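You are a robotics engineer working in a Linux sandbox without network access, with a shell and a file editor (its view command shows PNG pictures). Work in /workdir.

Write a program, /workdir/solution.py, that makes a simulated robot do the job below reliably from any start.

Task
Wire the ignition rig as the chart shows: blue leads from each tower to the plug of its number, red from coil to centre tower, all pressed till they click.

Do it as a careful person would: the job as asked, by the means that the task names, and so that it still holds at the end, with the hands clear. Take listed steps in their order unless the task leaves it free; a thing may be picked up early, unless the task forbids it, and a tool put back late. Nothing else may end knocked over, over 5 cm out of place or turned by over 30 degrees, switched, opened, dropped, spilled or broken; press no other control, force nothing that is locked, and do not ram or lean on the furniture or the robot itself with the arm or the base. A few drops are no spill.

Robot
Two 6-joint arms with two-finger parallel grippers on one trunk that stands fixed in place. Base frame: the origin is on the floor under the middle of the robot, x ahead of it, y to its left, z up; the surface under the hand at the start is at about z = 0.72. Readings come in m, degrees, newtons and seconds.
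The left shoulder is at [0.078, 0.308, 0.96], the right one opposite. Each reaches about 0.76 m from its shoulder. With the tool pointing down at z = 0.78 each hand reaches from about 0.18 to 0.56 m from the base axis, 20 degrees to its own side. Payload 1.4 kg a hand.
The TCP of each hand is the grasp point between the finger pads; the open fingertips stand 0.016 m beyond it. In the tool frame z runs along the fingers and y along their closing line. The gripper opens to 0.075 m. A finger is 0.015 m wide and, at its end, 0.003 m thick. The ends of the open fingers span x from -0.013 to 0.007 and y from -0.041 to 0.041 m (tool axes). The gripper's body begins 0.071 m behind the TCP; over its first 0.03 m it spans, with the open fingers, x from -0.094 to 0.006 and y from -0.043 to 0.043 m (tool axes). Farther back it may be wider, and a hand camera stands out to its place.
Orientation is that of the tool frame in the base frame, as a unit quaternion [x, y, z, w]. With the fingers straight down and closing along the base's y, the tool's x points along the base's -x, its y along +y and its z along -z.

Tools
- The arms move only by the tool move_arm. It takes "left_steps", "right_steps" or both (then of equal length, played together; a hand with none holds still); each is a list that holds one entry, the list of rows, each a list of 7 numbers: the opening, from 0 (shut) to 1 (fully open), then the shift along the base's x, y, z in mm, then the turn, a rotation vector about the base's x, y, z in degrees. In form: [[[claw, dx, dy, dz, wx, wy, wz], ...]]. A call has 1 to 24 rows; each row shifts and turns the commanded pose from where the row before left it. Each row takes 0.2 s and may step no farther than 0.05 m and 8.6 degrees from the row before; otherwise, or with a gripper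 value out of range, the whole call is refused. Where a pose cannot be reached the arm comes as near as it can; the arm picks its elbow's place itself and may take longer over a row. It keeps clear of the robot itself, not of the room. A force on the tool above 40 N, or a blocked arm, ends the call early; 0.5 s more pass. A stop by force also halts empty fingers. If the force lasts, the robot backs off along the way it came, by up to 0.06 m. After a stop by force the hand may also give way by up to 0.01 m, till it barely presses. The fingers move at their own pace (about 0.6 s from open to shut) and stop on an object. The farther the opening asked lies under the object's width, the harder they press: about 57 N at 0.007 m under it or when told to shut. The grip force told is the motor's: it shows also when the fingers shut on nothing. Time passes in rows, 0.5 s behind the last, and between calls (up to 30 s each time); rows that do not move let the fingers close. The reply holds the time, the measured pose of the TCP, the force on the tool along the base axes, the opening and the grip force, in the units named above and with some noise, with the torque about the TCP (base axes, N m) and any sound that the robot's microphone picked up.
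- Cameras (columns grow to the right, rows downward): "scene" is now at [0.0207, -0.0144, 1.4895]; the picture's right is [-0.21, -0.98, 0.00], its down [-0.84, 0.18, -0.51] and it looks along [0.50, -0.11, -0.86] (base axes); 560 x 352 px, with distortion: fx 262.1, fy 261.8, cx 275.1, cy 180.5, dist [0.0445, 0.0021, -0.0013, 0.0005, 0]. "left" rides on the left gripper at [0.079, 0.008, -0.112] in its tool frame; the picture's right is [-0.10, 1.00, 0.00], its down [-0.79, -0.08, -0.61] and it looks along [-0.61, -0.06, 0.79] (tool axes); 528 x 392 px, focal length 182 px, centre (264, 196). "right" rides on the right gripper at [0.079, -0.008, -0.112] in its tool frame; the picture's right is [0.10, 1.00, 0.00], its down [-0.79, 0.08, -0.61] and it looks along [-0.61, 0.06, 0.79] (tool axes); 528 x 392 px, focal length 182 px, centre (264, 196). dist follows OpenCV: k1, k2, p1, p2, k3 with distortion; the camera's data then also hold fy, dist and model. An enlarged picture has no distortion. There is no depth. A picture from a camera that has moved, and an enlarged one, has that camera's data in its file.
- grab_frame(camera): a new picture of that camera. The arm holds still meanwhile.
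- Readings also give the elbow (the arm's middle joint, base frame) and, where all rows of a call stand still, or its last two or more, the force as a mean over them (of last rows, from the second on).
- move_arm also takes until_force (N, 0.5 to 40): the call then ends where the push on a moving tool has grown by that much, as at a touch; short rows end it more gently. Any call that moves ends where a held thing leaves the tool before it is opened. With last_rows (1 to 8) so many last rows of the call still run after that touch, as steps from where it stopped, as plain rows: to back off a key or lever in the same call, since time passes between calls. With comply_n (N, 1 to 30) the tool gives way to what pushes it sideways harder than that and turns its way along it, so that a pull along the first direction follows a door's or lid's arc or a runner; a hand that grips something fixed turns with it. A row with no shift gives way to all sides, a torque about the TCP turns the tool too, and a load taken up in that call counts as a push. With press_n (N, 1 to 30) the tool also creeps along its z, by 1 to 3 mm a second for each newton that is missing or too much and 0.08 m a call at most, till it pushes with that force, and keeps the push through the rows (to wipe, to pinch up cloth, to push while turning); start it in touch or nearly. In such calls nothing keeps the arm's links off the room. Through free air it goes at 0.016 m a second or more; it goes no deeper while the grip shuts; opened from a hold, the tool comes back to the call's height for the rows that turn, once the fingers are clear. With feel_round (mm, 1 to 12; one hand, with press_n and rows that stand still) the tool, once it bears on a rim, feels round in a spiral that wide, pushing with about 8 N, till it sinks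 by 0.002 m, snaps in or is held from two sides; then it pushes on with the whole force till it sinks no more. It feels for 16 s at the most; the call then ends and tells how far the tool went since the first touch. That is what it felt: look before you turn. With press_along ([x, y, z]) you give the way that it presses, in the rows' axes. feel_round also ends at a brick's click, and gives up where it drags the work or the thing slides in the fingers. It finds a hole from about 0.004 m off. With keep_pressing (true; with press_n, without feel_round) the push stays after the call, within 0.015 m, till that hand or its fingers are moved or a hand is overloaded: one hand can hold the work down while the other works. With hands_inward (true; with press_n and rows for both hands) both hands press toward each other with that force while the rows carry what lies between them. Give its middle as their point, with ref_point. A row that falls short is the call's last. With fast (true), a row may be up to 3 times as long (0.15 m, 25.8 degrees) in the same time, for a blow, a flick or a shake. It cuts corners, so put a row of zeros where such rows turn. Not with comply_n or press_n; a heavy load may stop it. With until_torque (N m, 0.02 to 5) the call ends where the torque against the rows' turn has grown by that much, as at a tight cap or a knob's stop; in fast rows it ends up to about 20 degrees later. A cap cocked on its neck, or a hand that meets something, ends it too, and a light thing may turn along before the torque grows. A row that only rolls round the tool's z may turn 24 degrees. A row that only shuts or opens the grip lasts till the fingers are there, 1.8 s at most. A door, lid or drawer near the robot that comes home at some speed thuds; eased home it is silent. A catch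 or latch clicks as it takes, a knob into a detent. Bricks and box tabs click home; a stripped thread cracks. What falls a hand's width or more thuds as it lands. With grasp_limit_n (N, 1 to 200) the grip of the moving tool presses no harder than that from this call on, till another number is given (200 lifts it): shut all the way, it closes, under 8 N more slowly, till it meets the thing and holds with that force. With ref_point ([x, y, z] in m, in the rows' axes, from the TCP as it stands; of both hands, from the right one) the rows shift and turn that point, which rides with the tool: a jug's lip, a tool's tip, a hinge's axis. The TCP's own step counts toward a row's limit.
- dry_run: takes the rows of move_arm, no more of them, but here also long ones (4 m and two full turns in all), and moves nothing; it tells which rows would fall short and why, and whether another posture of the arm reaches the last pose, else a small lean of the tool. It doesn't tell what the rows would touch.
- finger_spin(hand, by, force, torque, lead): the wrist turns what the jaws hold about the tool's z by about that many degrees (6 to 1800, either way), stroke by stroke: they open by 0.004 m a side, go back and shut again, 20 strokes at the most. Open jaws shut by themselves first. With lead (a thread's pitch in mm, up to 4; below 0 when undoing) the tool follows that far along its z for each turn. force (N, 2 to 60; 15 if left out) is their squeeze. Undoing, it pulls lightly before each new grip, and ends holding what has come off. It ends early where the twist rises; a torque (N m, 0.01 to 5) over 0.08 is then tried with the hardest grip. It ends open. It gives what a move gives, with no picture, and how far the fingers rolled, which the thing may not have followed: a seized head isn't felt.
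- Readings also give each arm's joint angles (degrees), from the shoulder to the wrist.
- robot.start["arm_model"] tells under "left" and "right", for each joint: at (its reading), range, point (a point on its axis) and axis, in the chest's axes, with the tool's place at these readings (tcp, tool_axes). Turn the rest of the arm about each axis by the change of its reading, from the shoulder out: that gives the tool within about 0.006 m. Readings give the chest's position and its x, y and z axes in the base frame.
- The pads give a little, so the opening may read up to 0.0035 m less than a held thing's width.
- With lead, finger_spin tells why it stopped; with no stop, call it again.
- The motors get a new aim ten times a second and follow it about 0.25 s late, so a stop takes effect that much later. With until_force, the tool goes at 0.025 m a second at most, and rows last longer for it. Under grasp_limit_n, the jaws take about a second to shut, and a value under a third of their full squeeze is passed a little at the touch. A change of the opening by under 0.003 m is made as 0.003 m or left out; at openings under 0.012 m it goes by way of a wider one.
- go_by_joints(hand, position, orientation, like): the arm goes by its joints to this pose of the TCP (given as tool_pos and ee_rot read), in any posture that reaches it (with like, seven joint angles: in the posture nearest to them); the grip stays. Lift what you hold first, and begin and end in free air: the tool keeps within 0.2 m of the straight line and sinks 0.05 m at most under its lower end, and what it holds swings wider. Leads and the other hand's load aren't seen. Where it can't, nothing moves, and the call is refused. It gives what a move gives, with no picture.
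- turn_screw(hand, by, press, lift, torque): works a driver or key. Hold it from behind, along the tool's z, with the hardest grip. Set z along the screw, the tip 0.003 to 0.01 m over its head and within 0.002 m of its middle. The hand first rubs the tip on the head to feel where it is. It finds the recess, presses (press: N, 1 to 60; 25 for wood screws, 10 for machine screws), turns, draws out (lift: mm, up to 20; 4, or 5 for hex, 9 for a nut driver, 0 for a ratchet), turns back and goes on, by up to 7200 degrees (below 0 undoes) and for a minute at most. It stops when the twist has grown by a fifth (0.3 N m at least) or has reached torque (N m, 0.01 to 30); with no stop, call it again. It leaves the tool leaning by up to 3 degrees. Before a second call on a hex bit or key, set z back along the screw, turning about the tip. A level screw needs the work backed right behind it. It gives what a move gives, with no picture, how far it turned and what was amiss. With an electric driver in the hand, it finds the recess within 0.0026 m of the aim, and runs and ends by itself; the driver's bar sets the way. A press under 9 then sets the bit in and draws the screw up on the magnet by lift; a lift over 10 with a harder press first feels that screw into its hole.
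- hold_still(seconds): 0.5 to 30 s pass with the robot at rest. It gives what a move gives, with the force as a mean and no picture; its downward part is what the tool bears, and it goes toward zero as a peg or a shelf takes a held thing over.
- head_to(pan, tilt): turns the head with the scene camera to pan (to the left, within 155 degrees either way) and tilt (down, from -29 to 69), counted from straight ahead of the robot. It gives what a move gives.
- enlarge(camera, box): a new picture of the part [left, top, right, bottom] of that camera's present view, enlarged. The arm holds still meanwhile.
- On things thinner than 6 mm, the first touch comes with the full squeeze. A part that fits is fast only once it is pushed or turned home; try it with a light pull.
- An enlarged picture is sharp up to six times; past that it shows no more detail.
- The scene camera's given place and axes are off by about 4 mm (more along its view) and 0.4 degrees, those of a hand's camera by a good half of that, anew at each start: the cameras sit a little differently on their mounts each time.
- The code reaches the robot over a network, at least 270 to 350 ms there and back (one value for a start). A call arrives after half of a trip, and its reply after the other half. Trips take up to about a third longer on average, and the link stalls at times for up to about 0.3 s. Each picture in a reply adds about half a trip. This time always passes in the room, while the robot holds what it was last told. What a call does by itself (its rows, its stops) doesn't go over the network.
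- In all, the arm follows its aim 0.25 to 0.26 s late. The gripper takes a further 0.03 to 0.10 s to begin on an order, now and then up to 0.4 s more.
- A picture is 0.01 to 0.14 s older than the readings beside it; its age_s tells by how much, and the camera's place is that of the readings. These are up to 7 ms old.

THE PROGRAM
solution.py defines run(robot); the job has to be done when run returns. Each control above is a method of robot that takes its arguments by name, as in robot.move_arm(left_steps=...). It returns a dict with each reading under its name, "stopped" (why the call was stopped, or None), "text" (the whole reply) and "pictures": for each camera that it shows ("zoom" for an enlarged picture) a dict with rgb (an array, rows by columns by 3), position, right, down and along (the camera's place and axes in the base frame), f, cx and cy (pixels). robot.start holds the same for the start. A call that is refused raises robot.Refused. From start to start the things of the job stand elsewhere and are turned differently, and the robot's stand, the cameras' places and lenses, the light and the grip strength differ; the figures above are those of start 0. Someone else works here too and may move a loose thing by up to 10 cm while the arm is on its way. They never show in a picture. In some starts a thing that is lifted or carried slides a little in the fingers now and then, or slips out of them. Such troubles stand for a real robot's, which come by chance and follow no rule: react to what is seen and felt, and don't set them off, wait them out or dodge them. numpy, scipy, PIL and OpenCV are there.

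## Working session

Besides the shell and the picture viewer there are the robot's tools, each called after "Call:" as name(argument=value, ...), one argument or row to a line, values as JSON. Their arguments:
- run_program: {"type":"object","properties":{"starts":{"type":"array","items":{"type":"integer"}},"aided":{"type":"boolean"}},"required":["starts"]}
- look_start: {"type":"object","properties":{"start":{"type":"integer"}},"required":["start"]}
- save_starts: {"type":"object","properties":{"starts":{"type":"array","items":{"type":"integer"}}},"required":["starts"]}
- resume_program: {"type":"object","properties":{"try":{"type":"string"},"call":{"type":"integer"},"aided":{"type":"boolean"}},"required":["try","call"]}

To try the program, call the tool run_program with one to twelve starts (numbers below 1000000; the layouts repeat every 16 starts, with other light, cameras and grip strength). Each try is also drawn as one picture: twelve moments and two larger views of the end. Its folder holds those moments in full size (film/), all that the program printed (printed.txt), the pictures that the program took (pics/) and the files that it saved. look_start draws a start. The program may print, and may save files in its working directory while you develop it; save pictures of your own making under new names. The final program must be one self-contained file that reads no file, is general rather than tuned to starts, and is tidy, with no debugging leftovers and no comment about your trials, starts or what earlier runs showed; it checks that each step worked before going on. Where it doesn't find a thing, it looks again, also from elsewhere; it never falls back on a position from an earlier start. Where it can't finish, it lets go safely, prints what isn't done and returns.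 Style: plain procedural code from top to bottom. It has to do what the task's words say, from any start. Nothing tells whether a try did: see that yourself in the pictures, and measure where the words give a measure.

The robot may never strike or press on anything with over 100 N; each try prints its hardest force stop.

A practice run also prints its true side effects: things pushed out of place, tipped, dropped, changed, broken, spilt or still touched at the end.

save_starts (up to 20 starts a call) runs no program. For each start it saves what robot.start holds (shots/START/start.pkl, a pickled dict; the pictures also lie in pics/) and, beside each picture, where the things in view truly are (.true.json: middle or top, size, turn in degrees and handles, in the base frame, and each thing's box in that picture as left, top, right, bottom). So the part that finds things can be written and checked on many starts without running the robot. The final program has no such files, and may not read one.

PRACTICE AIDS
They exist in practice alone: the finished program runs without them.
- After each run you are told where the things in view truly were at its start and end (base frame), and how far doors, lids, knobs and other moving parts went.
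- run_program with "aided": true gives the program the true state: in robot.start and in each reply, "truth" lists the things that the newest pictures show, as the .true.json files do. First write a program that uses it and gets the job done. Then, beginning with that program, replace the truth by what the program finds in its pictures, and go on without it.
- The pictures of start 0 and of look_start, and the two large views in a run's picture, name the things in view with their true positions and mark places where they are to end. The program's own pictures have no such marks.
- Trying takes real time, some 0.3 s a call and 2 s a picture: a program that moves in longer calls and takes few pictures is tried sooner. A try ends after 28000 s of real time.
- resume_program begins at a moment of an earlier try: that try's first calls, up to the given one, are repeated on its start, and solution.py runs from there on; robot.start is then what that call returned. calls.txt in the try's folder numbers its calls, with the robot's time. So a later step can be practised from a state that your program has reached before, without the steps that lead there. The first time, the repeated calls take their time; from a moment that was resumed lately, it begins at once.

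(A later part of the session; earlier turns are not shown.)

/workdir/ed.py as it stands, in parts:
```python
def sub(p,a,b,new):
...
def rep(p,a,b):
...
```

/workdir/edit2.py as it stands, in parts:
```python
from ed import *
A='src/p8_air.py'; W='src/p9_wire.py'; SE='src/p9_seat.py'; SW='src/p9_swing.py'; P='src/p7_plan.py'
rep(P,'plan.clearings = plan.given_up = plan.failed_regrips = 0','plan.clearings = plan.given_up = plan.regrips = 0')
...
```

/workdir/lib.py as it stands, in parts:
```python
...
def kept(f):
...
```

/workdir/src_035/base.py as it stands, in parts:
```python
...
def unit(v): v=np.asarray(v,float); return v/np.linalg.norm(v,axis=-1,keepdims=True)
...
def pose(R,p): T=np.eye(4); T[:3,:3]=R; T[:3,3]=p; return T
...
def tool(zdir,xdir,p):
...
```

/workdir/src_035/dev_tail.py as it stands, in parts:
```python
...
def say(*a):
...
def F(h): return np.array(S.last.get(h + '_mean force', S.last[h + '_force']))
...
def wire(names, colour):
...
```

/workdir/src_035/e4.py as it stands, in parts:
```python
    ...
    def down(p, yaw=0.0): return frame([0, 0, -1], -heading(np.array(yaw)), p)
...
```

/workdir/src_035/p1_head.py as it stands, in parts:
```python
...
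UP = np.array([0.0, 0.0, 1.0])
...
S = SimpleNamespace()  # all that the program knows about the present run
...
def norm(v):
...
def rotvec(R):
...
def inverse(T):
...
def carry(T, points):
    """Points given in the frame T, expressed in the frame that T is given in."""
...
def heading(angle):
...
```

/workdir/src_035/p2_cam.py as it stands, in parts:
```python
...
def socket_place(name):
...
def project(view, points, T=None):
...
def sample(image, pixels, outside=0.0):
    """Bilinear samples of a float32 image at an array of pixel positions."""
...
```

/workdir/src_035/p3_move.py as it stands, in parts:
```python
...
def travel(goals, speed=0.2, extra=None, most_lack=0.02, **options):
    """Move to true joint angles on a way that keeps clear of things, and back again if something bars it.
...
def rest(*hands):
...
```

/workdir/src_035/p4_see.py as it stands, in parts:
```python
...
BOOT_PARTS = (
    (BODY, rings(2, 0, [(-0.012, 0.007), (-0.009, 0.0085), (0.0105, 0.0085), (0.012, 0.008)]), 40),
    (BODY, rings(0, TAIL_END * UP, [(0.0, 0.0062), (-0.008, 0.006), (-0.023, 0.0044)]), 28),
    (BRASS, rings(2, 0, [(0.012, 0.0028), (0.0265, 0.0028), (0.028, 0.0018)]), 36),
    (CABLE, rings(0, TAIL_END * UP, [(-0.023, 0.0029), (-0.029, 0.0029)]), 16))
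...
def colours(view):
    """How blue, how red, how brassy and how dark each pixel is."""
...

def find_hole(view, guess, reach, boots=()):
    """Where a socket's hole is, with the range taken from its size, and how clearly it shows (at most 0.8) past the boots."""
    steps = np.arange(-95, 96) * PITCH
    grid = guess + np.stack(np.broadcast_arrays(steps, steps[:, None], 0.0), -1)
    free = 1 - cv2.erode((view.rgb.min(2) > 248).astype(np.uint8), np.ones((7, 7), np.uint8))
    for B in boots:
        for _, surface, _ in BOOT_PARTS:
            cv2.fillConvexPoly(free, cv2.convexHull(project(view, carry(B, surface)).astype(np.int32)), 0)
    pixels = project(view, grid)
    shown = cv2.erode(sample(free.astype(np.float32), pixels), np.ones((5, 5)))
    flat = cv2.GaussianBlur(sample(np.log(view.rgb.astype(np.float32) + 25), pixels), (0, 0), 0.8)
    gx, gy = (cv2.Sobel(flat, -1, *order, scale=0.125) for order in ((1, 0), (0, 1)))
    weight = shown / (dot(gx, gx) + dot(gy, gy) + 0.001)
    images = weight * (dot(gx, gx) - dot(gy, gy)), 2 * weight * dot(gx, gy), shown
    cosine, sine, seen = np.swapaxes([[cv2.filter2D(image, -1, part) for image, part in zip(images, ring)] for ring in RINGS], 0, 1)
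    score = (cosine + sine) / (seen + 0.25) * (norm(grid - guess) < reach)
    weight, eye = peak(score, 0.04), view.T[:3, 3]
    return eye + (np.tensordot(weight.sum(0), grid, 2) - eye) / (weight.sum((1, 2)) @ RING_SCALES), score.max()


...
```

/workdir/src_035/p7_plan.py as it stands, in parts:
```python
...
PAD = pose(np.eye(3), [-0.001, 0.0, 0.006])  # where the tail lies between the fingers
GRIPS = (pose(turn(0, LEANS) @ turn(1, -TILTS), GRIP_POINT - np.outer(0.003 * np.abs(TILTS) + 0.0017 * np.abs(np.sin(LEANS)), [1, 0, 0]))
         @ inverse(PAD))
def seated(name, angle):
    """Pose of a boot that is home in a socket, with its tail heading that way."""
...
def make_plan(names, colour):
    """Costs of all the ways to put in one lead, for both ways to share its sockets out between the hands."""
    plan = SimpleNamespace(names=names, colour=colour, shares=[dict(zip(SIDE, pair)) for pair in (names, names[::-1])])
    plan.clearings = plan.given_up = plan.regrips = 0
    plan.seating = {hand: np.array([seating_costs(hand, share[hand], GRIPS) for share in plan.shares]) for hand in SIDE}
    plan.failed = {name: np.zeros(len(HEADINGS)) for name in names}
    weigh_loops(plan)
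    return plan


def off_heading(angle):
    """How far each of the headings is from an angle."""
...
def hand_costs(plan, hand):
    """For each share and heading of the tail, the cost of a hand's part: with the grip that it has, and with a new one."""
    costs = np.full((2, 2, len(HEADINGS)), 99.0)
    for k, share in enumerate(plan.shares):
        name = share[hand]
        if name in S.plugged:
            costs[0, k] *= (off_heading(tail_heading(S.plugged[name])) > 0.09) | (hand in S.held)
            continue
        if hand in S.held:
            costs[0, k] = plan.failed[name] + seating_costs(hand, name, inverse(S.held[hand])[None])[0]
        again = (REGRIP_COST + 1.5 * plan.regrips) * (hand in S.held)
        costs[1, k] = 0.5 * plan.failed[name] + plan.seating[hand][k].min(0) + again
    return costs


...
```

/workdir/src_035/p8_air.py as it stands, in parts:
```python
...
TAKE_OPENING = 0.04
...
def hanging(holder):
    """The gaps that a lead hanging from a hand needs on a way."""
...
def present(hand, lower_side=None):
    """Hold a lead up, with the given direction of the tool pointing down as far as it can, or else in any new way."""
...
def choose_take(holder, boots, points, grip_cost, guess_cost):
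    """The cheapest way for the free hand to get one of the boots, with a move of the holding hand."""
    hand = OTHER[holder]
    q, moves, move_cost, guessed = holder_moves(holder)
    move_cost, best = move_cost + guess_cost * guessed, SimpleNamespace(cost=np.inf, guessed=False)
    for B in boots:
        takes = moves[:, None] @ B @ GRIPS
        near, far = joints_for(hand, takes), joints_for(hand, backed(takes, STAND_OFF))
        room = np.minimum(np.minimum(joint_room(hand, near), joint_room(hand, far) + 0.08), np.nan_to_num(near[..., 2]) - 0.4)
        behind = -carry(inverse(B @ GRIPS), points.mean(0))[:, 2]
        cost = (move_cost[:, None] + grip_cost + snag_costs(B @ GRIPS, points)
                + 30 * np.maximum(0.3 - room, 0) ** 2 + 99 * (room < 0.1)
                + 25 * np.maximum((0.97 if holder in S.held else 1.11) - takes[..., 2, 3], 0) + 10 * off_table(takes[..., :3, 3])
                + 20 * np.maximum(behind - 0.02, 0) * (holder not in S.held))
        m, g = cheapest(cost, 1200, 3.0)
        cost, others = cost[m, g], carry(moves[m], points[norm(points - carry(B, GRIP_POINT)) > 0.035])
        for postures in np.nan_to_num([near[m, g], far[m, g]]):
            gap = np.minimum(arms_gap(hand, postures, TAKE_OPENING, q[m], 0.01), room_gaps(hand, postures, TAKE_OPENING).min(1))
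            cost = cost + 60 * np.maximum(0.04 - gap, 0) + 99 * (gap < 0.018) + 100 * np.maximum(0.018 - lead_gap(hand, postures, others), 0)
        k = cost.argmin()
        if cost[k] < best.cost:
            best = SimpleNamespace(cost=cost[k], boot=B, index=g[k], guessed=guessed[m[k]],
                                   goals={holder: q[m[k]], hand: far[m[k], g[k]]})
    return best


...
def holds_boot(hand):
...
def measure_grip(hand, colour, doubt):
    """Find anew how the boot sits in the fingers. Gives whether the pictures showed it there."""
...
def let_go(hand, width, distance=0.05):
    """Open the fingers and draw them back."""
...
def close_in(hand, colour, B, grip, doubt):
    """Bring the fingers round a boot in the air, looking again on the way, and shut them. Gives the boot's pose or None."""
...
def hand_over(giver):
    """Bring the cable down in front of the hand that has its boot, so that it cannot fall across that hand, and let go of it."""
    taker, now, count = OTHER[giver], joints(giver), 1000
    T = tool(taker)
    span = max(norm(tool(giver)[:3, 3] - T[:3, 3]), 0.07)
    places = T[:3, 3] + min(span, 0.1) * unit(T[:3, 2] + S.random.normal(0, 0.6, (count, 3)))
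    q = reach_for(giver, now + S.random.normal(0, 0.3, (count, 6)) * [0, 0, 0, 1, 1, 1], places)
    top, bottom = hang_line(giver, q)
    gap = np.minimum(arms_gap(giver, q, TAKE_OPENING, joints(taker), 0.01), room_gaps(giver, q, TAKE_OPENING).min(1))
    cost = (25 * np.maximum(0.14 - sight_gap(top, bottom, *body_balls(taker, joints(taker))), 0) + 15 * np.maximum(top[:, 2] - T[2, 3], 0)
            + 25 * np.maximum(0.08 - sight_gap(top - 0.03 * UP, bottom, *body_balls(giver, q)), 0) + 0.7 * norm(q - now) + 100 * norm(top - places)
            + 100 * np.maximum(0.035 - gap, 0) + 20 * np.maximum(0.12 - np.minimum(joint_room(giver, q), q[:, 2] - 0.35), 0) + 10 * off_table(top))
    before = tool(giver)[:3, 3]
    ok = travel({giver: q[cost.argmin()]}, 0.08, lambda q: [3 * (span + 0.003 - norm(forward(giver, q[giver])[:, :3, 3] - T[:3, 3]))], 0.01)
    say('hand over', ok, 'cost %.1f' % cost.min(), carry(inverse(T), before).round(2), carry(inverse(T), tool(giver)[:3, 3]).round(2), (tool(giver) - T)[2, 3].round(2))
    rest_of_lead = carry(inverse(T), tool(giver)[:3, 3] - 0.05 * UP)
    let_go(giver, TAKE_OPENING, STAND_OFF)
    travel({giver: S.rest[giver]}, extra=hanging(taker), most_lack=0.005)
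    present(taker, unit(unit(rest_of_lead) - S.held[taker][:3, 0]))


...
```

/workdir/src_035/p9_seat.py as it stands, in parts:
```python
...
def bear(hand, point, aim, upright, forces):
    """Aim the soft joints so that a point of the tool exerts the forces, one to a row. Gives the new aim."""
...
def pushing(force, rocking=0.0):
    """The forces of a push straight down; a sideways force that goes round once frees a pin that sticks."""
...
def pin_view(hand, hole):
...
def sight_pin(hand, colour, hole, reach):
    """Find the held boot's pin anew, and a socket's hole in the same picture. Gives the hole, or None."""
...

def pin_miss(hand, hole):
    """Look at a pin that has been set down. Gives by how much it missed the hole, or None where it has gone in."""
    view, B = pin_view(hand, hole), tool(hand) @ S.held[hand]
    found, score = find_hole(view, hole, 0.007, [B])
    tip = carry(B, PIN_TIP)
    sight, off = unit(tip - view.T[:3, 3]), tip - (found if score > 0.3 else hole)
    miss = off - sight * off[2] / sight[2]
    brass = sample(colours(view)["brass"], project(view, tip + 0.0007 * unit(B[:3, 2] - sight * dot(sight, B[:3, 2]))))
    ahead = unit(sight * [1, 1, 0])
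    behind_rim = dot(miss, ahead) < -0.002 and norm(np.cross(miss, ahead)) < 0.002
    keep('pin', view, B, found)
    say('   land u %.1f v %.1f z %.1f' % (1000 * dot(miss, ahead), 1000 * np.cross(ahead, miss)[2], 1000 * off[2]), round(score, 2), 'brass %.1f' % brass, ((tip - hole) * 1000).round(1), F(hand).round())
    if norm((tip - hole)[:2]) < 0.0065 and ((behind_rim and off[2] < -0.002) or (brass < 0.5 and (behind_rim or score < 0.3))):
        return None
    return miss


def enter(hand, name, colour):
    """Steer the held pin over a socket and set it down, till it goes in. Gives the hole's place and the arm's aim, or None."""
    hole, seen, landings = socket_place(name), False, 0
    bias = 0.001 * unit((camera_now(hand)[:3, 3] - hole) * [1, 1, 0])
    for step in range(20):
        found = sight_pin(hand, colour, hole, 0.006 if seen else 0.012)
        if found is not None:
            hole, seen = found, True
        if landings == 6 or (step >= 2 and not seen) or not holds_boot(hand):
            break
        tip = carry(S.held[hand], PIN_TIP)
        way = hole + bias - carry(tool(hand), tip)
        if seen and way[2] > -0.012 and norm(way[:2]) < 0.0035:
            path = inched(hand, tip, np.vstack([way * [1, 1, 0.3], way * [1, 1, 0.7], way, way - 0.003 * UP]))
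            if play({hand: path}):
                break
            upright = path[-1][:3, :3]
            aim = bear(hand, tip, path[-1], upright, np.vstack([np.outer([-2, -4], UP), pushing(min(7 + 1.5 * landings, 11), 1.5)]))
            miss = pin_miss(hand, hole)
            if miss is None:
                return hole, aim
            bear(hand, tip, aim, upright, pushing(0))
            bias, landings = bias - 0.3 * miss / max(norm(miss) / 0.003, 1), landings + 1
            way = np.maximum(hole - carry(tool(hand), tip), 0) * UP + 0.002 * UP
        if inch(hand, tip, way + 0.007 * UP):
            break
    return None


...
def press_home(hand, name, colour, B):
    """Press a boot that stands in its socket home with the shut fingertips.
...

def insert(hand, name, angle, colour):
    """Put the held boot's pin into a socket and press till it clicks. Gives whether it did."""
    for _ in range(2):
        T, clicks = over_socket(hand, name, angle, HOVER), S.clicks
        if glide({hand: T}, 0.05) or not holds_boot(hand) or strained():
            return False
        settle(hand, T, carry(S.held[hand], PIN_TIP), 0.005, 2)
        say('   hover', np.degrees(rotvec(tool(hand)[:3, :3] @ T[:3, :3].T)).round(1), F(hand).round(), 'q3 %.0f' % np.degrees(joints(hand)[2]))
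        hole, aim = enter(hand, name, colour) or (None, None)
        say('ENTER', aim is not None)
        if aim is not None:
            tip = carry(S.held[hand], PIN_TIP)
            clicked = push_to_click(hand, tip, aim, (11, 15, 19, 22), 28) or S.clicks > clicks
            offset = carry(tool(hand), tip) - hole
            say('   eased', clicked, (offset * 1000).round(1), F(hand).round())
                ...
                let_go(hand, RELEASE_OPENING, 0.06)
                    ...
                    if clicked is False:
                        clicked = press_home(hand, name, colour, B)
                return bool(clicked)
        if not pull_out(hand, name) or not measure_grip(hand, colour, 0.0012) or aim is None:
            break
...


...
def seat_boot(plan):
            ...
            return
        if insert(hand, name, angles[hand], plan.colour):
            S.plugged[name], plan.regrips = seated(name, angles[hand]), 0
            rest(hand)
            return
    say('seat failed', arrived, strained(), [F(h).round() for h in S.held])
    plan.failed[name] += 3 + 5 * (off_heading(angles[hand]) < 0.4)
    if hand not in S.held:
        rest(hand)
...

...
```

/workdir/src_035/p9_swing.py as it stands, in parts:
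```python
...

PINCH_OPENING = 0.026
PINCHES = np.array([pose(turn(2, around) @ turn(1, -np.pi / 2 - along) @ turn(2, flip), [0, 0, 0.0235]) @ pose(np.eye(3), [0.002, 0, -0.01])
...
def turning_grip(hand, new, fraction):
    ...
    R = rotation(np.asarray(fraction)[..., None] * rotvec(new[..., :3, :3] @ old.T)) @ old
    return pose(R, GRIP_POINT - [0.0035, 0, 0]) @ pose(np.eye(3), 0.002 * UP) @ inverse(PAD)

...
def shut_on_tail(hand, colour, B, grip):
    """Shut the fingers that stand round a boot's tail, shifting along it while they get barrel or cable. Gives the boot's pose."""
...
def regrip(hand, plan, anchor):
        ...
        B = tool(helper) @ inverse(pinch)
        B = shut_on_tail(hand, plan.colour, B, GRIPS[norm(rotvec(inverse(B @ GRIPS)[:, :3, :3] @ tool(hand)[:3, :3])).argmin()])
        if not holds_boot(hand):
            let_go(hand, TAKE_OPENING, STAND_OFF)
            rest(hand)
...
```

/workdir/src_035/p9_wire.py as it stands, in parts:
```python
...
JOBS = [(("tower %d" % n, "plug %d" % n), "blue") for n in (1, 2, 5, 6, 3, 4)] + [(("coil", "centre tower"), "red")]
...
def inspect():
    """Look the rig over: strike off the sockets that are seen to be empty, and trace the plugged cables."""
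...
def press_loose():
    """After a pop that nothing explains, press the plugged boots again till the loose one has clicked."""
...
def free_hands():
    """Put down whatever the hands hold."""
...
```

```bash
cd /workdir && cat > edit3.py <<'EOF'
from ed import *
# boot mask shared
rep('src/p4_see.py', '''def find_hole(view, guess, reach, boots=()):''', '''def beside_boots(view, boots):
    """A picture that is 0 where the boots show and 1 elsewhere."""
    free = np.ones(view.rgb.shape[:2], np.float32)
    for B in boots:
        for _, surface, _ in BOOT_PARTS:
            cv2.fillConvexPoly(free, cv2.convexHull(project(view, carry(B, surface)).astype(np.int32)), 0)
    return free


def cable_over(view, hole, B):
    """How much of a socket's top a picture shows covered by cable; red counts less, as boot and cap may pass for it."""
    disc = np.vstack([radius * heading(np.arange(0, 2 * np.pi, 0.0005 / radius)) for radius in np.arange(0.0005, 0.009, 0.0005)])
    pixels, free = project(view, hole + disc + 0.003 * UP), beside_boots(view, [B])
    well_free = cv2.erode(free, np.ones((1 + 2 * int(0.0012 * view.scale),) * 2))
    return sample((colours(view)["blue"] > 0.4) * free + (colours(view)["red"] > 0.4) * well_free / 3, pixels).mean()


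def find_hole(view, guess, reach, boots=()):''')
sub('src/p4_see.py', '''    free = 1 - cv2.erode((view.rgb.min(2) > 248)''', '''    flat = cv2.GaussianBlur(sample(np.log''', '''    glare = cv2.erode((view.rgb.min(2) > 248).astype(np.uint8), np.ones((7, 7), np.uint8))
    pixels = project(view, grid)
    shown = cv2.erode(sample(beside_boots(view, boots) * (1 - glare), pixels), np.ones((5, 5)))
''')
rep('src/p9_seat.py', '''def pin_miss(hand, hole):
    """Look at a pin that has been set down. Gives by how much it missed the hole, or None where it has gone in."""
    view, B = pin_view(hand, hole), tool(hand) @ S.held[hand]
''', '''def pin_miss(view, B, hole):
    """By how much a pin that has been set down missed the hole, or None where it has gone in."""
''')
rep('src/p9_seat.py', '''((tip - hole) * 1000).round(1), F(hand).round())
    if norm((tip - hole)[:2]) < 0.0065 and ((behind_rim and off[2] < -0.002)''', '''((tip - hole) * 1000).round(1), 'cover %.0f' % (100 * cable_over(view, hole, B)))
    if norm((tip - hole)[:2]) < 0.0065 and ((behind_rim and off[2] < -0.0033)''')
rep('src/p9_seat.py', 'def enter(hand, name, colour):', 'def enter(hand, name, plan):')
rep('src/p9_seat.py', 'found = sight_pin(hand, colour, hole,', 'found = sight_pin(hand, plan.colour, hole,')
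rep('src/p9_seat.py', '''            miss = pin_miss(hand, hole)
            if miss is None:
                return hole, aim
            bear(hand, tip, aim, upright, pushing(0))
''', '''            view, B = pin_view(hand, hole), tool(hand) @ S.held[hand]
            miss, covered = pin_miss(view, B, hole), cable_over(view, hole, B) > 0.035 * 1.5 ** plan.covered
            if miss is None and not covered:
                return hole, aim
            bear(hand, tip, aim, upright, pushing(0))
            if covered:
                say('COVERED')
                plan.covered += 1
                break
''')
rep('src/p9_seat.py', 'def insert(hand, name, angle, colour):', 'def insert(hand, name, angle, plan):')
rep('src/p9_seat.py', 'enter(hand, name, colour) or (None, None)', 'enter(hand, name, plan) or (None, None)')
rep('src/p9_seat.py', 'clicked = press_home(hand, name, colour, B)', 'clicked = press_home(hand, name, plan.colour, B)')
rep('src/p9_seat.py', 'not measure_grip(hand, colour, 0.0012) or aim is None', 'not measure_grip(hand, plan.colour, 0.0012) or aim is None')
rep('src/p9_seat.py', '''    name = share[hand]
    say('seat',''', '''    name, covered = share[hand], plan.covered
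    say('seat',''')
rep('src/p9_seat.py', '''        if insert(hand, name, angles[hand], plan.colour):
            S.plugged[name], plan.regrips = seated(name, angles[hand]), 0
''', '''        if insert(hand, name, angles[hand], plan):
            S.plugged[name], plan.regrips, plan.covered = seated(name, angles[hand]), 0, 0
''')
rep('src/p9_seat.py', '''    plan.failed[name] += 3 + 5 * (off_heading(angles[hand]) < 0.4)
''', '''    apart = off_heading(angles[hand])
    plan.failed[name] += 1 + 4 * (apart < 0.9) if plan.covered > covered else 3 + 5 * (apart < 0.4)
''')
rep('src/p7_plan.py', 'plan.clearings = plan.given_up = plan.regrips = 0', 'plan.clearings = plan.given_up = plan.regrips = plan.covered = 0')
# regrip
rep('src/p9_swing.py', 'pose(np.eye(3), 0.002 * UP) @ inverse(PAD)', 'pose(np.eye(3), 0.007 * UP) @ inverse(PAD)')
rep('src/p9_swing.py', 'PINCH_OPENING = 0.026', 'PINCH_OPENING = 0.03')
rep('src/p9_swing.py', '''        B = shut_on_tail(hand, plan.colour, B, GRIPS[norm(rotvec(inverse(B @ GRIPS)[:, :3, :3] @ tool(hand)[:3, :3])).argmin()])
        if not holds_boot(hand):
''', '''        grip = GRIPS[norm(rotvec(inverse(B @ GRIPS)[:, :3, :3] @ tool(hand)[:3, :3])).argmin()]
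        B = shut_on_tail(hand, plan.colour, B, grip)
        if not holds_boot(hand):
            let_go(hand, TAKE_OPENING, 0.04)
            B = close_in(hand, plan.colour, tool(helper) @ inverse(pinch), grip, 0.005)
        if B is None or not holds_boot(hand):
''')
# takes
rep('src/p8_air.py', '''                + 20 * np.maximum(behind - 0.02, 0) * (holder not in S.held))''',
 '''                + (20 * np.maximum(behind - 0.02, 0) + 3 * np.maximum(takes[..., 2, 2] - 0.3, 0)) * (holder not in S.held))''')
rep('src/p8_air.py', '''    travel({giver: S.rest[giver]}, extra=hanging(taker), most_lack=0.005)
    present(taker, unit(unit(rest_of_lead) - S.held[taker][:3, 0]))
''', '''    for most_lack in (0.005, 0.02):
        away = travel({giver: S.rest[giver]}, extra=hanging(taker), most_lack=most_lack)
        if present(taker, unit(unit(rest_of_lead) - S.held[taker][:3, 0])) and away:
            break
''')
EOF
python3 edit3.py && cat > src/e20.py <<'EOF'
LIMIT = 800
def wire_all():
    for n in range(1, 7):
        name = 'tower %d' % n
        out = socket_place(name) - socket_place('centre tower')
        S.plugged[name] = seated(name, np.arctan2(out[1], out[0]))
    say('JOB', JOBS[-1][0])
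    if not wire(*JOBS[-1]):
        say('JOB FAILED'); free_hands()
    for n in range(1, 7): del S.plugged['tower %d' % n]
    inspect()
    press_loose()
EOF
./mk.sh src/p[1-9]_*.py src/dev_tail.py src/e20.py; python3 chk.py; grep -n "def sample" -A12 src/p2_cam.py; cat > t84.py <<'EOF'
from lib import *
for f in ['runs/033_start12/keep_07[4-9]*_pin.pkl']:
    for g in sorted(glob.glob(f)):
        view,B,found=kept(g); print(g, round(cable_over(view,found,B),3), find_hole(view,found,0.006,[B])[1].round(2))
EOF
python3 t84.py
```

```text
unused globals ['_', 'os', 'restore', 'savelog', 'sys']
S unset set() S unread set()
87:def sample(image, pixels, outside=0.0):
88-    """Bilinear samples of a float32 image at an array of pixel positions."""
89-    flat = np.asarray(pixels, np.float32).reshape(-1, 2)
90-    count = len(flat)
91-    flat = np.vstack([flat, np.zeros((1024 - count % 1024, 2), np.float32)]).reshape(-1, 1024, 2)
92-    got = cv2.remap(image, flat, None, cv2.INTER_LINEAR, borderValue=(outside,) * 4)
93-    return got.reshape((-1,) + image.shape[2:])[:count].reshape(np.shape(pixels)[:-1] + image.shape[2:])
94-
95-
96-def camera_now(camera):
97-    if camera == "scene":
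98-        return S.scene.told @ nudge(S.calibration[SCENE_PART])
99-    return tool(camera) @ mount(camera)
runs/033_start12/keep_0743_pin.pkl 0.0 0.69
runs/033_start12/keep_0745_pin.pkl 0.0 0.66
runs/033_start12/keep_0748_pin.pkl 0.374 0.14
runs/033_start12/keep_0766_pin.pkl 0.0 0.69
runs/033_start12/keep_0768_pin.pkl 0.098 0.41
runs/033_start12/keep_0771_pin.pkl 0.513 0.1
```

Call:
run_program(
  starts=[32,33,34,35,36,37,39,42,43,44,45,47],
)

```text
start 32: the program ran to its end; ended at 687 s after 300 calls; force stops 0; side effects: none; picture: runs/036_start32/film.png
truly, at the start (base frame, m): blue ignition lead middle [0.459, 0.083, 0.751]; black boot middle [0.393, 0.079, 0.731], turned -73.0 degrees; black boot middle [0.549, 0.088, 0.727], turned -96.0 degrees; blue ignition lead middle [0.484, 0.154, 0.73]; black boot middle [0.384, 0.166, 0.728], turned 104.0 degrees; black boot middle [0.573, 0.143, 0.728], turned 17.0 degrees; blue ignition lead middle [0.533, 0.12, 0.747]; black boot middle [0.404, 0.13, 0.738], turned -51.0 degrees; black boot middle [0.674, 0.146, 0.73], turned 87.0 degrees; blue ignition lead middle [0.564, -0.359, 0.736]; black boot middle [0.403, -0.362, 0.728], turned -56.0 degrees; black boot middle [0.687, -0.31, 0.728], turned 87.0 degrees; blue ignition lead middle [0.527, -0.369, 0.736]; black boot middle [0.468, -0.448, 0.729], turned -61.0 degrees; black boot middle [0.587, -0.297, 0.729], turned 138.0 degrees; blue ignition lead middle [0.534, -0.38, 0.732]
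truly, at the end (base frame, m): blue ignition lead middle [0.459, 0.083, 0.751]; black boot middle [0.393, 0.079, 0.731], turned -73.0 degrees; black boot middle [0.549, 0.088, 0.727], turned -96.0 degrees; blue ignition lead middle [0.484, 0.154, 0.73]; black boot middle [0.384, 0.166, 0.728], turned 104.0 degrees; black boot middle [0.573, 0.143, 0.728], turned 17.0 degrees; blue ignition lead middle [0.533, 0.12, 0.747]; black boot middle [0.404, 0.13, 0.738], turned -51.0 degrees; black boot middle [0.674, 0.146, 0.73], turned 87.0 degrees; blue ignition lead middle [0.564, -0.359, 0.736]; black boot middle [0.403, -0.362, 0.728], turned -56.0 degrees; black boot middle [0.687, -0.31, 0.728], turned 87.0 degrees; blue ignition lead middle [0.527, -0.369, 0.736]; black boot middle [0.468, -0.448, 0.729], turned -61.0 degrees; black boot middle [0.587, -0.297, 0.729], turned 138.0 degrees; blue ignition lead middle [0.534, -0.38, 0.732]
Not done: the blue lead from tower 1 to plug 1.
Not done: the blue lead from tower 2 to plug 2.
Not done: the blue lead from tower 5 to plug 5.
Not done: the blue lead from tower 6 to plug 6.
Not done: the blue lead from tower 3 to plug 3.
Not done: the blue lead from tower 4 to plug 4.
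plugged 2 time 686 calls 300

start 33: the program ran to its end; ended at 801 s after 302 calls; force stops 0; side effects: red lead is still touched; picture: runs/036_start33/film.png
truly, at the start (base frame, m): blue ignition lead middle [0.426, 0.066, 0.738]; black boot middle [0.273, 0.055, 0.746], turned -90.0 degrees; black boot middle [0.579, 0.055, 0.746], turned 90.0 degrees; blue ignition lead middle [0.515, 0.145, 0.74]; black boot middle [0.364, 0.112, 0.728], turned -160.0 degrees; black boot middle [0.633, 0.112, 0.728], turned 65.0 degrees; blue ignition lead middle [0.483, 0.061, 0.731]; black boot middle [0.387, 0.044, 0.729], turned -121.0 degrees; black boot middle [0.53, 0.014, 0.73], turned 45.0 degrees; blue ignition lead middle [0.496, -0.284, 0.725]; black boot middle [0.353, -0.352, 0.728], turned 9.0 degrees; black boot middle [0.601, -0.253, 0.728], turned -84.0 degrees; blue ignition lead middle [0.427, -0.456, 0.734]; black boot middle [0.309, -0.43, 0.728], turned -61.0 degrees; blue ignition lead middle [0.395, -0.35, 0.729]; black boot middle [0.253, -0.434, 0.728], turned -49.0 degrees
truly, at the end (base frame, m): blue ignition lead middle [0.427, 0.056, 0.737]; black boot middle [0.273, 0.051, 0.746], turned -97.0 degrees; black boot middle [0.581, 0.052, 0.746], turned 95.0 degrees; blue ignition lead middle [0.46, 0.13, 0.781]; black boot middle [0.409, 0.136, 0.741], turned -145.0 degrees; black boot middle [0.572, 0.078, 0.757], turned -125.0 degrees; blue ignition lead middle [0.483, 0.06, 0.732]; black boot middle [0.388, 0.039, 0.729], turned -111.0 degrees; black boot middle [0.531, 0.013, 0.73], turned 44.0 degrees; blue ignition lead middle [0.496, -0.284, 0.725]; black boot middle [0.353, -0.352, 0.728], turned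 9.0 degrees; black boot middle [0.601, -0.253, 0.728], turned -84.0 degrees; blue ignition lead middle [0.427, -0.456, 0.734]; black boot middle [0.309, -0.43, 0.728], turned -61.0 degrees; black boot middle [0.503, -0.376, 0.727], turned -62.0 degrees; blue ignition lead middle [0.395, -0.35, 0.729]
plugged 6 time 800 calls 302

start 34: the program ran to its end; ended at 750 s after 392 calls; force stops 1, the hardest at 40 N; side effects: none; picture: runs/036_start34/film.png
truly, at the start (base frame, m): blue ignition lead middle [0.44, 0.124, 0.744]; black boot middle [0.4, 0.114, 0.728], turned -177.0 degrees; black boot middle [0.554, 0.135, 0.728], turned -127.0 degrees; blue ignition lead middle [0.586, 0.158, 0.744]; black boot middle [0.423, 0.156, 0.74], turned -79.0 degrees; black boot middle [0.714, 0.188, 0.729], turned 78.0 degrees; blue ignition lead middle [0.505, 0.244, 0.726]; black boot middle [0.399, 0.197, 0.728], turned 132.0 degrees; black boot middle [0.65, 0.249, 0.728], turned -87.0 degrees; blue ignition lead middle [0.497, -0.323, 0.74]; black boot middle [0.402, -0.3, 0.728], turned 23.0 degrees; black boot middle [0.553, -0.288, 0.727], turned -62.0 degrees; blue ignition lead middle [0.399, -0.328, 0.74]; black boot middle [0.342, -0.38, 0.728], turned 135.0 degrees; black boot middle [0.536, -0.32, 0.728], turned 149.0 degrees; blue ignition lead middle [0.391, -0.339, 0.727]
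truly, at the end (base frame, m): blue ignition lead middle [0.44, 0.124, 0.744]; black boot middle [0.4, 0.114, 0.728], turned -177.0 degrees; black boot middle [0.554, 0.135, 0.728], turned -127.0 degrees; blue ignition lead middle [0.586, 0.158, 0.744]; black boot middle [0.423, 0.156, 0.74], turned -79.0 degrees; black boot middle [0.714, 0.188, 0.729], turned 78.0 degrees; blue ignition lead middle [0.506, 0.243, 0.726]; black boot middle [0.399, 0.197, 0.728], turned 131.0 degrees; black boot middle [0.649, 0.249, 0.729], turned -91.0 degrees; blue ignition lead middle [0.497, -0.323, 0.74]; black boot middle [0.402, -0.3, 0.728], turned 23.0 degrees; black boot middle [0.553, -0.288, 0.727], turned -62.0 degrees; blue ignition lead middle [0.399, -0.328, 0.74]; black boot middle [0.342, -0.38, 0.728], turned 135.0 degrees; black boot middle [0.536, -0.32, 0.728], turned 149.0 degrees; blue ignition lead middle [0.391, -0.339, 0.727]
Not done: the blue lead from tower 1 to plug 1.
Not done: the blue lead from tower 2 to plug 2.
Not done: the blue lead from tower 5 to plug 5.
Not done: the blue lead from tower 6 to plug 6.
Not done: the blue lead from tower 3 to plug 3.
Not done: the blue lead from tower 4 to plug 4.
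plugged 2 time 749 calls 392

start 35: the program ran to its end; ended at 602 s after 266 calls; force stops 0; side effects: none; picture: runs/036_start35/film.png
truly, at the start (base frame, m): blue ignition lead middle [0.494, 0.113, 0.735]; black boot middle [0.358, 0.077, 0.728], turned -146.0 degrees; black boot middle [0.63, 0.076, 0.74], turned 24.0 degrees; blue ignition lead middle [0.407, 0.159, 0.735]; black boot middle [0.32, 0.146, 0.728], turned 58.0 degrees; black boot middle [0.507, 0.142, 0.728], turned 76.0 degrees; blue ignition lead middle [0.624, 0.065, 0.733]; black boot middle [0.586, -0.01, 0.727], turned 163.0 degrees; black boot middle [0.687, 0.193, 0.728], turned -89.0 degrees; blue ignition lead middle [0.452, -0.287, 0.727]; black boot middle [0.374, -0.286, 0.74], turned 90.0 degrees; blue ignition lead middle [0.375, -0.345, 0.742]; black boot middle [0.312, -0.446, 0.729], turned 169.0 degrees; black boot middle [0.5, -0.321, 0.728], turned 164.0 degrees; blue ignition lead middle [0.302, -0.437, 0.733]; black boot middle [0.227, -0.343, 0.728], turned 110.0 degrees
truly, at the end (base frame, m): blue ignition lead middle [0.494, 0.113, 0.735]; black boot middle [0.358, 0.077, 0.728], turned -140.0 degrees; black boot middle [0.63, 0.076, 0.74], turned 24.0 degrees; blue ignition lead middle [0.406, 0.159, 0.735]; black boot middle [0.32, 0.146, 0.728], turned -172.0 degrees; black boot middle [0.507, 0.142, 0.727], turned 61.0 degrees; blue ignition lead middle [0.624, 0.065, 0.733]; black boot middle [0.586, -0.01, 0.727], turned 163.0 degrees; black boot middle [0.687, 0.193, 0.728], turned -89.0 degrees; blue ignition lead middle [0.452, -0.287, 0.727]; black boot middle [0.374, -0.286, 0.74], turned 90.0 degrees; black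 boot middle [0.546, -0.244, 0.729], turned -26.0 degrees; blue ignition lead middle [0.375, -0.345, 0.742]; black boot middle [0.312, -0.446, 0.729], turned 169.0 degrees; black boot middle [0.5, -0.321, 0.728], turned 164.0 degrees; blue ignition lead middle [0.302, -0.437, 0.733]
Not done: the blue lead from tower 1 to plug 1.
Not done: the blue lead from tower 2 to plug 2.
Not done: the blue lead from tower 5 to plug 5.
Not done: the blue lead from tower 6 to plug 6.
Not done: the blue lead from tower 3 to plug 3.
Not done: the blue lead from tower 4 to plug 4.
plugged 2 time 602 calls 266

start 36: the program ran to its end; ended at 803 s after 312 calls; force stops 0; side effects: red lead a is still touched; red lead b is still touched; picture: runs/036_start36/film.png
truly, at the start (base frame, m): blue ignition lead middle [0.286, 0.362, 0.736]; black boot middle [0.238, 0.328, 0.728], turned 99.0 degrees; black boot middle [0.324, 0.452, 0.728], turned -143.0 degrees; blue ignition lead middle [0.456, 0.395, 0.752]; black boot middle [0.347, 0.394, 0.728], turned 42.0 degrees; black boot middle [0.442, 0.382, 0.732], turned 32.0 degrees; blue ignition lead middle [0.256, 0.479, 0.727]; black boot middle [0.19, 0.334, 0.73], turned -44.0 degrees; black boot middle [0.316, 0.621, 0.735], turned -23.0 degrees; blue ignition lead middle [0.613, 0.167, 0.725]; black boot middle [0.53, 0.028, 0.729], turned 121.0 degrees; black boot middle [0.65, 0.277, 0.728], turned -23.0 degrees; blue ignition lead middle [0.581, 0.093, 0.726]; black boot middle [0.551, -0.015, 0.728], turned -168.0 degrees; black boot middle [0.617, 0.225, 0.729], turned -120.0 degrees; blue ignition lead middle [0.675, 0.017, 0.718]
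truly, at the end (base frame, m): blue ignition lead middle [0.273, 0.339, 0.736]; black boot middle [0.219, 0.324, 0.728], turned -148.0 degrees; black boot middle [0.338, 0.412, 0.728], turned -162.0 degrees; blue ignition lead middle [0.438, 0.19, 0.817]; black boot middle [0.446, 0.105, 0.776], turned 22.0 degrees; black boot middle [0.397, 0.239, 0.821], turned -57.0 degrees; blue ignition lead middle [0.259, 0.477, 0.727]; black boot middle [0.19, 0.333, 0.729], turned -43.0 degrees; black boot middle [0.314, 0.622, 0.735], turned -21.0 degrees; blue ignition lead middle [0.613, 0.167, 0.725]; black boot middle [0.53, 0.028, 0.729], turned 121.0 degrees; black boot middle [0.65, 0.277, 0.728], turned -23.0 degrees; blue ignition lead middle [0.581, 0.093, 0.726]; black boot middle [0.551, -0.015, 0.728], turned -168.0 degrees; black boot middle [0.617, 0.225, 0.729], turned -120.0 degrees; blue ignition lead middle [0.675, 0.017, 0.718]
plugged 6 time 802 calls 312

start 37: the program ran to its end; ended at 554 s after 262 calls; force stops 0; side effects: none; picture: runs/036_start37/film.png
truly, at the start (base frame, m): blue ignition lead middle [0.487, 0.116, 0.731]; black boot middle [0.4, 0.11, 0.731], turned -59.0 degrees; black boot middle [0.563, 0.138, 0.727], turned -66.0 degrees; blue ignition lead middle [0.442, 0.215, 0.738]; black boot middle [0.399, 0.155, 0.728], turned 167.0 degrees; black boot middle [0.55, 0.188, 0.728], turned 103.0 degrees; blue ignition lead middle [0.552, 0.24, 0.724]; black boot middle [0.384, 0.237, 0.728], turned -38.0 degrees; black boot middle [0.686, 0.276, 0.727], turned -101.0 degrees; blue ignition lead middle [0.601, -0.274, 0.725]; black boot middle [0.592, -0.146, 0.728], turned -18.0 degrees; black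 boot middle [0.612, -0.396, 0.728], turned 173.0 degrees; blue ignition lead middle [0.485, -0.301, 0.731]; black boot middle [0.39, -0.261, 0.73], turned 135.0 degrees; black boot middle [0.632, -0.307, 0.746], turned 92.0 degrees; blue ignition lead middle [0.454, -0.296, 0.731]
truly, at the end (base frame, m): blue ignition lead middle [0.487, 0.118, 0.729]; black boot middle [0.404, 0.108, 0.736], turned -29.0 degrees; black boot middle [0.562, 0.138, 0.728], turned -82.0 degrees; blue ignition lead middle [0.49, 0.152, 0.759]; black boot middle [0.482, 0.133, 0.733], turned -99.0 degrees; black boot middle [0.507, 0.084, 0.738], turned 179.0 degrees; blue ignition lead middle [0.552, 0.241, 0.724]; black boot middle [0.384, 0.237, 0.728], turned -37.0 degrees; black boot middle [0.686, 0.276, 0.727], turned -101.0 degrees; blue ignition lead middle [0.601, -0.274, 0.725]; black boot middle [0.592, -0.146, 0.728], turned -18.0 degrees; black boot middle [0.612, -0.396, 0.728], turned 173.0 degrees; blue ignition lead middle [0.485, -0.301, 0.731]; black boot middle [0.39, -0.261, 0.73], turned 135.0 degrees; black boot middle [0.632, -0.307, 0.746], turned 92.0 degrees; blue ignition lead middle [0.454, -0.296, 0.731]
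Not done: the blue lead from tower 1 to plug 1.
Not done: the blue lead from tower 2 to plug 2.
Not done: the blue lead from tower 5 to plug 5.
Not done: the blue lead from tower 6 to plug 6.
Not done: the blue lead from tower 3 to plug 3.
Not done: the blue lead from tower 4 to plug 4.
plugged 2 time 553 calls 262

start 39: the program ran to its end; ended at 804 s after 393 calls; force stops 0; side effects: red lead b is still touched; picture: runs/036_start39/film.png
truly, at the start (base frame, m): blue ignition lead middle [0.576, 0.05, 0.737]; black boot middle [0.46, 0.062, 0.728], turned 83.0 degrees; black boot middle [0.615, 0.093, 0.727], turned -31.0 degrees; blue ignition lead middle [0.625, 0.091, 0.736]; black boot middle [0.462, 0.102, 0.728], turned -63.0 degrees; black boot middle [0.736, 0.104, 0.73], turned 161.0 degrees; blue ignition lead middle [0.614, 0.15, 0.744]; black boot middle [0.453, 0.158, 0.74], turned -82.0 degrees; black boot middle [0.724, 0.173, 0.73], turned 100.0 degrees; blue ignition lead middle [0.56, -0.311, 0.725]; black boot middle [0.441, -0.352, 0.728], turned 100.0 degrees; blue ignition lead middle [0.441, -0.382, 0.748]; black boot middle [0.293, -0.322, 0.72], turned 121.0 degrees; black boot middle [0.549, -0.442, 0.737], turned 114.0 degrees; blue ignition lead middle [0.616, -0.386, 0.736]; black boot middle [0.461, -0.387, 0.727], turned -79.0 degrees
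truly, at the end (base frame, m): blue ignition lead middle [0.575, 0.051, 0.737]; black boot middle [0.46, 0.062, 0.729], turned 82.0 degrees; black boot middle [0.613, 0.094, 0.728], turned -28.0 degrees; blue ignition lead middle [0.625, 0.091, 0.736]; black boot middle [0.462, 0.102, 0.728], turned -63.0 degrees; black boot middle [0.736, 0.104, 0.73], turned 161.0 degrees; blue ignition lead middle [0.61, 0.232, 0.797]; black boot middle [0.582, 0.381, 0.846], turned -81.0 degrees; black boot middle [0.614, 0.16, 0.743], turned 5.0 degrees; blue ignition lead middle [0.56, -0.311, 0.725]; black boot middle [0.441, -0.352, 0.728], turned 100.0 degrees; black boot middle [0.702, -0.269, 0.728], turned -129.0 degrees; blue ignition lead middle [0.441, -0.382, 0.748]; black boot middle [0.293, -0.322, 0.72], turned 121.0 degrees; black boot middle [0.549, -0.442, 0.737], turned 114.0 degrees; blue ignition lead middle [0.616, -0.386, 0.736]
plugged 7 time 803 calls 393

start 42: the program ran to its end; ended at 801 s after 370 calls; force stops 0; side effects: red lead a is still touched; red lead b is still touched; red lead is still touched; picture: runs/036_start42/film.png
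truly, at the start (base frame, m): blue ignition lead middle [0.32, -0.003, 0.752]; black boot middle [0.249, -0.127, 0.735], turned -156.0 degrees; black boot middle [0.381, 0.104, 0.728], turned -37.0 degrees; blue ignition lead middle [0.505, 0.118, 0.738]; black boot middle [0.358, 0.11, 0.728], turned -155.0 degrees; black boot middle [0.629, 0.096, 0.728], turned -149.0 degrees; blue ignition lead middle [0.457, -0.029, 0.754]; black boot middle [0.37, 0.051, 0.735], turned -142.0 degrees; black boot middle [0.566, -0.105, 0.728], turned -133.0 degrees; blue ignition lead middle [0.535, -0.311, 0.741]; black boot middle [0.493, -0.417, 0.728], turned 149.0 degrees; black boot middle [0.586, -0.18, 0.729], turned 103.0 degrees; blue ignition lead middle [0.492, -0.342, 0.743]; black boot middle [0.373, -0.406, 0.736], turned -104.0 degrees; black boot middle [0.606, -0.252, 0.728], turned -106.0 degrees; blue ignition lead middle [0.499, -0.355, 0.743]
truly, at the end (base frame, m): blue ignition lead middle [0.319, -0.003, 0.752]; black boot middle [0.249, -0.127, 0.735], turned -143.0 degrees; black boot middle [0.385, 0.103, 0.728], turned -47.0 degrees; blue ignition lead middle [0.427, 0.103, 0.739]; black boot middle [0.304, 0.116, 0.729], turned -133.0 degrees; black boot middle [0.535, 0.04, 0.728], turned -175.0 degrees; blue ignition lead middle [0.457, -0.029, 0.754]; black boot middle [0.371, 0.051, 0.735], turned -144.0 degrees; black boot middle [0.566, -0.105, 0.728], turned -133.0 degrees; blue ignition lead middle [0.535, -0.311, 0.741]; black boot middle [0.493, -0.417, 0.728], turned 149.0 degrees; blue ignition lead middle [0.492, -0.342, 0.743]; black boot middle [0.373, -0.406, 0.736], turned -104.0 degrees; blue ignition lead middle [0.499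, -0.355, 0.743]; black boot middle [0.404, -0.362, 0.727], turned 70.0 degrees; black boot middle [0.512, -0.351, 0.728], turned 5.0 degrees
plugged 6 time 800 calls 370

start 43: the program ran to its end; ended at 548 s after 245 calls; force stops 0; side effects: none; picture: runs/036_start43/film.png
truly, at the start (base frame, m): blue ignition lead middle [0.692, -0.141, 0.726]; black boot middle [0.672, -0.261, 0.733], turned 16.0 degrees; black boot middle [0.615, -0.067, 0.729], turned -163.0 degrees; blue ignition lead middle [0.467, 0.172, 0.733]; black boot middle [0.375, 0.209, 0.729], turned -105.0 degrees; black boot middle [0.559, 0.173, 0.728], turned -99.0 degrees; blue ignition lead middle [0.589, 0.181, 0.743]; black boot middle [0.427, 0.164, 0.74], turned -75.0 degrees; black boot middle [0.711, 0.223, 0.729], turned 86.0 degrees; blue ignition lead middle [0.439, -0.334, 0.747]; black boot middle [0.43, -0.34, 0.727], turned -177.0 degrees; black boot middle [0.546, -0.292, 0.728], turned -117.0 degrees; blue ignition lead middle [0.305, -0.222, 0.755]; black boot middle [0.287, -0.236, 0.728], turned 67.0 degrees; black boot middle [0.393, -0.249, 0.738], turned 126.0 degrees; blue ignition lead middle [0.55, -0.382, 0.725]
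truly, at the end (base frame, m): blue ignition lead middle [0.692, -0.141, 0.726]; black boot middle [0.672, -0.261, 0.733], turned 16.0 degrees; black boot middle [0.615, -0.067, 0.729], turned -163.0 degrees; blue ignition lead middle [0.45, 0.19, 0.73]; black boot middle [0.356, 0.236, 0.728], turned 66.0 degrees; black boot middle [0.554, 0.174, 0.728], turned -142.0 degrees; blue ignition lead middle [0.602, 0.148, 0.742]; black boot middle [0.453, 0.085, 0.738], turned -52.0 degrees; black boot middle [0.714, 0.223, 0.73], turned -51.0 degrees; blue ignition lead middle [0.439, -0.334, 0.747]; black boot middle [0.43, -0.34, 0.727], turned -177.0 degrees; black boot middle [0.546, -0.292, 0.728], turned -117.0 degrees; blue ignition lead middle [0.305, -0.222, 0.755]; black boot middle [0.287, -0.236, 0.728], turned 67.0 degrees; black boot middle [0.393, -0.249, 0.738], turned 126.0 degrees; blue ignition lead middle [0.55, -0.382, 0.725]
Not done: the blue lead from tower 1 to plug 1.
Not done: the blue lead from tower 2 to plug 2.
Not done: the blue lead from tower 5 to plug 5.
Not done: the blue lead from tower 6 to plug 6.
Not done: the blue lead from tower 3 to plug 3.
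Not done: the blue lead from tower 4 to plug 4.
plugged 2 time 547 calls 245

start 44: the program ran to its end; ended at 801 s after 315 calls; force stops 0; side effects: red lead a is still touched; picture: runs/036_start44/film.png
truly, at the start (base frame, m): blue ignition lead middle [0.437, -0.049, 0.736]; black boot middle [0.279, -0.036, 0.731], turned 101.0 degrees; black boot middle [0.6, -0.038, 0.73], turned 83.0 degrees; blue ignition lead middle [0.569, -0.081, 0.765]; black boot middle [0.579, 0.042, 0.736], turned -14.0 degrees; black boot middle [0.634, -0.125, 0.728], turned -9.0 degrees; blue ignition lead middle [0.571, 0.231, 0.728]; black boot middle [0.413, 0.2, 0.728], turned 12.0 degrees; black boot middle [0.686, 0.204, 0.728], turned 66.0 degrees; blue ignition lead middle [0.499, -0.3, 0.749]; black boot middle [0.451, -0.252, 0.73], turned -89.0 degrees; black boot middle [0.49, -0.395, 0.729], turned -91.0 degrees; blue ignition lead middle [0.554, -0.342, 0.734]; black boot middle [0.438, -0.404, 0.729], turned -124.0 degrees; black boot middle [0.688, -0.376, 0.729], turned -14.0 degrees; blue ignition lead middle [0.555, -0.379, 0.73]
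truly, at the end (base frame, m): blue ignition lead middle [0.437, -0.049, 0.736]; black boot middle [0.279, -0.036, 0.731], turned 101.0 degrees; black boot middle [0.6, -0.038, 0.73], turned 83.0 degrees; blue ignition lead middle [0.569, -0.081, 0.765]; black boot middle [0.579, 0.042, 0.736], turned -14.0 degrees; black boot middle [0.634, -0.125, 0.728], turned -9.0 degrees; blue ignition lead middle [0.426, 0.119, 0.728]; black boot middle [0.56, 0.077, 0.74], turned -98.0 degrees; black boot middle [0.4, 0.178, 0.763], turned 150.0 degrees; blue ignition lead middle [0.499, -0.3, 0.749]; black boot middle [0.451, -0.252, 0.73], turned -89.0 degrees; black boot middle [0.49, -0.395, 0.729], turned -91.0 degrees; blue ignition lead middle [0.554, -0.342, 0.734]; black boot middle [0.438, -0.404, 0.729], turned -124.0 degrees; black boot middle [0.688, -0.376, 0.729], turned -14.0 degrees; blue ignition lead middle [0.555, -0.379, 0.73]
plugged 6 time 801 calls 315

start 45: the program ran to its end; ended at 801 s after 359 calls; force stops 8, the hardest at 44 N; side effects: none; picture: runs/036_start45/film.png
truly, at the start (base frame, m): blue ignition lead middle [0.27, 0.013, 0.739]; black boot middle [0.284, -0.043, 0.727], turned 162.0 degrees; black boot middle [0.377, 0.111, 0.738], turned 150.0 degrees; blue ignition lead middle [0.507, 0.117, 0.731]; black boot middle [0.403, 0.059, 0.728], turned -175.0 degrees; black boot middle [0.562, 0.138, 0.729], turned 51.0 degrees; blue ignition lead middle [0.578, 0.131, 0.737]; black boot middle [0.413, 0.141, 0.728], turned 125.0 degrees; black boot middle [0.69, 0.146, 0.728], turned -44.0 degrees; blue ignition lead middle [0.493, -0.317, 0.726]; black boot middle [0.433, -0.385, 0.728],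 turned 97.0 degrees; black boot middle [0.578, -0.37, 0.728], turned -128.0 degrees; blue ignition lead middle [0.355, -0.248, 0.763]; black boot middle [0.279, -0.129, 0.74], turned 29.0 degrees; black boot middle [0.348, -0.366, 0.736], turned -29.0 degrees; blue ignition lead middle [0.419, -0.407, 0.725]
truly, at the end (base frame, m): blue ignition lead middle [0.27, 0.013, 0.739]; black boot middle [0.284, -0.043, 0.727], turned 162.0 degrees; black boot middle [0.377, 0.111, 0.738], turned 150.0 degrees; blue ignition lead middle [0.507, 0.117, 0.731]; black boot middle [0.403, 0.059, 0.728], turned -175.0 degrees; black boot middle [0.562, 0.138, 0.729], turned 51.0 degrees; blue ignition lead middle [0.578, 0.131, 0.737]; black boot middle [0.413, 0.141, 0.728], turned 125.0 degrees; black boot middle [0.69, 0.146, 0.728], turned -44.0 degrees; blue ignition lead middle [0.493, -0.317, 0.726]; black boot middle [0.433, -0.385, 0.728], turned 97.0 degrees; black boot middle [0.578, -0.37, 0.728], turned -128.0 degrees; blue ignition lead middle [0.355, -0.248, 0.763]; black boot middle [0.279, -0.129, 0.74], turned 29.0 degrees; black boot middle [0.348, -0.366, 0.736], turned -29.0 degrees; blue ignition lead middle [0.419, -0.407, 0.725]
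Not done: the blue lead from tower 1 to plug 1.
Not done: the blue lead from tower 2 to plug 2.
Not done: the blue lead from tower 5 to plug 5.
Not done: the blue lead from tower 6 to plug 6.
Not done: the blue lead from tower 3 to plug 3.
Not done: the blue lead from tower 4 to plug 4.
plugged 2 time 800 calls 359

start 47: the program ran to its end; ended at 726 s after 369 calls; force stops 0; side effects: none; picture: runs/036_start47/film.png
truly, at the start (base frame, m): blue ignition lead middle [0.517, 0.076, 0.746]; black boot middle [0.405, 0.088, 0.729], turned 171.0 degrees; black boot middle [0.583, 0.037, 0.73], turned 34.0 degrees; blue ignition lead middle [0.663, 0.126, 0.742]; black boot middle [0.513, 0.085, 0.732], turned 105.0 degrees; black boot middle [0.719, 0.183, 0.727], turned -43.0 degrees; blue ignition lead middle [0.535, 0.234, 0.724]; black boot middle [0.404, 0.203, 0.728], turned 90.0 degrees; black boot middle [0.682, 0.204, 0.727], turned 79.0 degrees; blue ignition lead middle [0.299, -0.248, 0.742]; black boot middle [0.294, -0.126, 0.732], turned -157.0 degrees; black boot middle [0.356, -0.353, 0.738], turned -160.0 degrees; blue ignition lead middle [0.543, -0.286, 0.735]; black boot middle [0.419, -0.314, 0.728], turned 93.0 degrees; black boot middle [0.665, -0.251, 0.73], turned 74.0 degrees; blue ignition lead middle [0.498, -0.38, 0.73]
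truly, at the end (base frame, m): blue ignition lead middle [0.361, 0.135, 0.745]; black boot middle [0.468, 0.165, 0.731], turned -156.0 degrees; black boot middle [0.285, 0.097, 0.736], turned -2.0 degrees; blue ignition lead middle [0.666, 0.126, 0.742]; black boot middle [0.516, 0.085, 0.732], turned 106.0 degrees; black boot middle [0.72, 0.183, 0.727], turned -42.0 degrees; blue ignition lead middle [0.535, 0.234, 0.724]; black boot middle [0.404, 0.203, 0.728], turned 89.0 degrees; black boot middle [0.682, 0.204, 0.727], turned 79.0 degrees; blue ignition lead middle [0.299, -0.248, 0.742]; black boot middle [0.294, -0.126, 0.732], turned -157.0 degrees; black boot middle [0.356, -0.353, 0.738], turned -160.0 degrees; blue ignition lead middle [0.543, -0.286, 0.735]; black boot middle [0.419, -0.314, 0.728], turned 93.0 degrees; black boot middle [0.665, -0.251, 0.73], turned 74.0 degrees; blue ignition lead middle [0.498, -0.38, 0.73]
Not done: the blue lead from tower 1 to plug 1.
Not done: the blue lead from tower 2 to plug 2.
Not done: the blue lead from tower 5 to plug 5.
Not done: the blue lead from tower 6 to plug 6.
Not done: the blue lead from tower 3 to plug 3.
Not done: the blue lead from tower 4 to plug 4.
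plugged 2 time 726 calls 369
```

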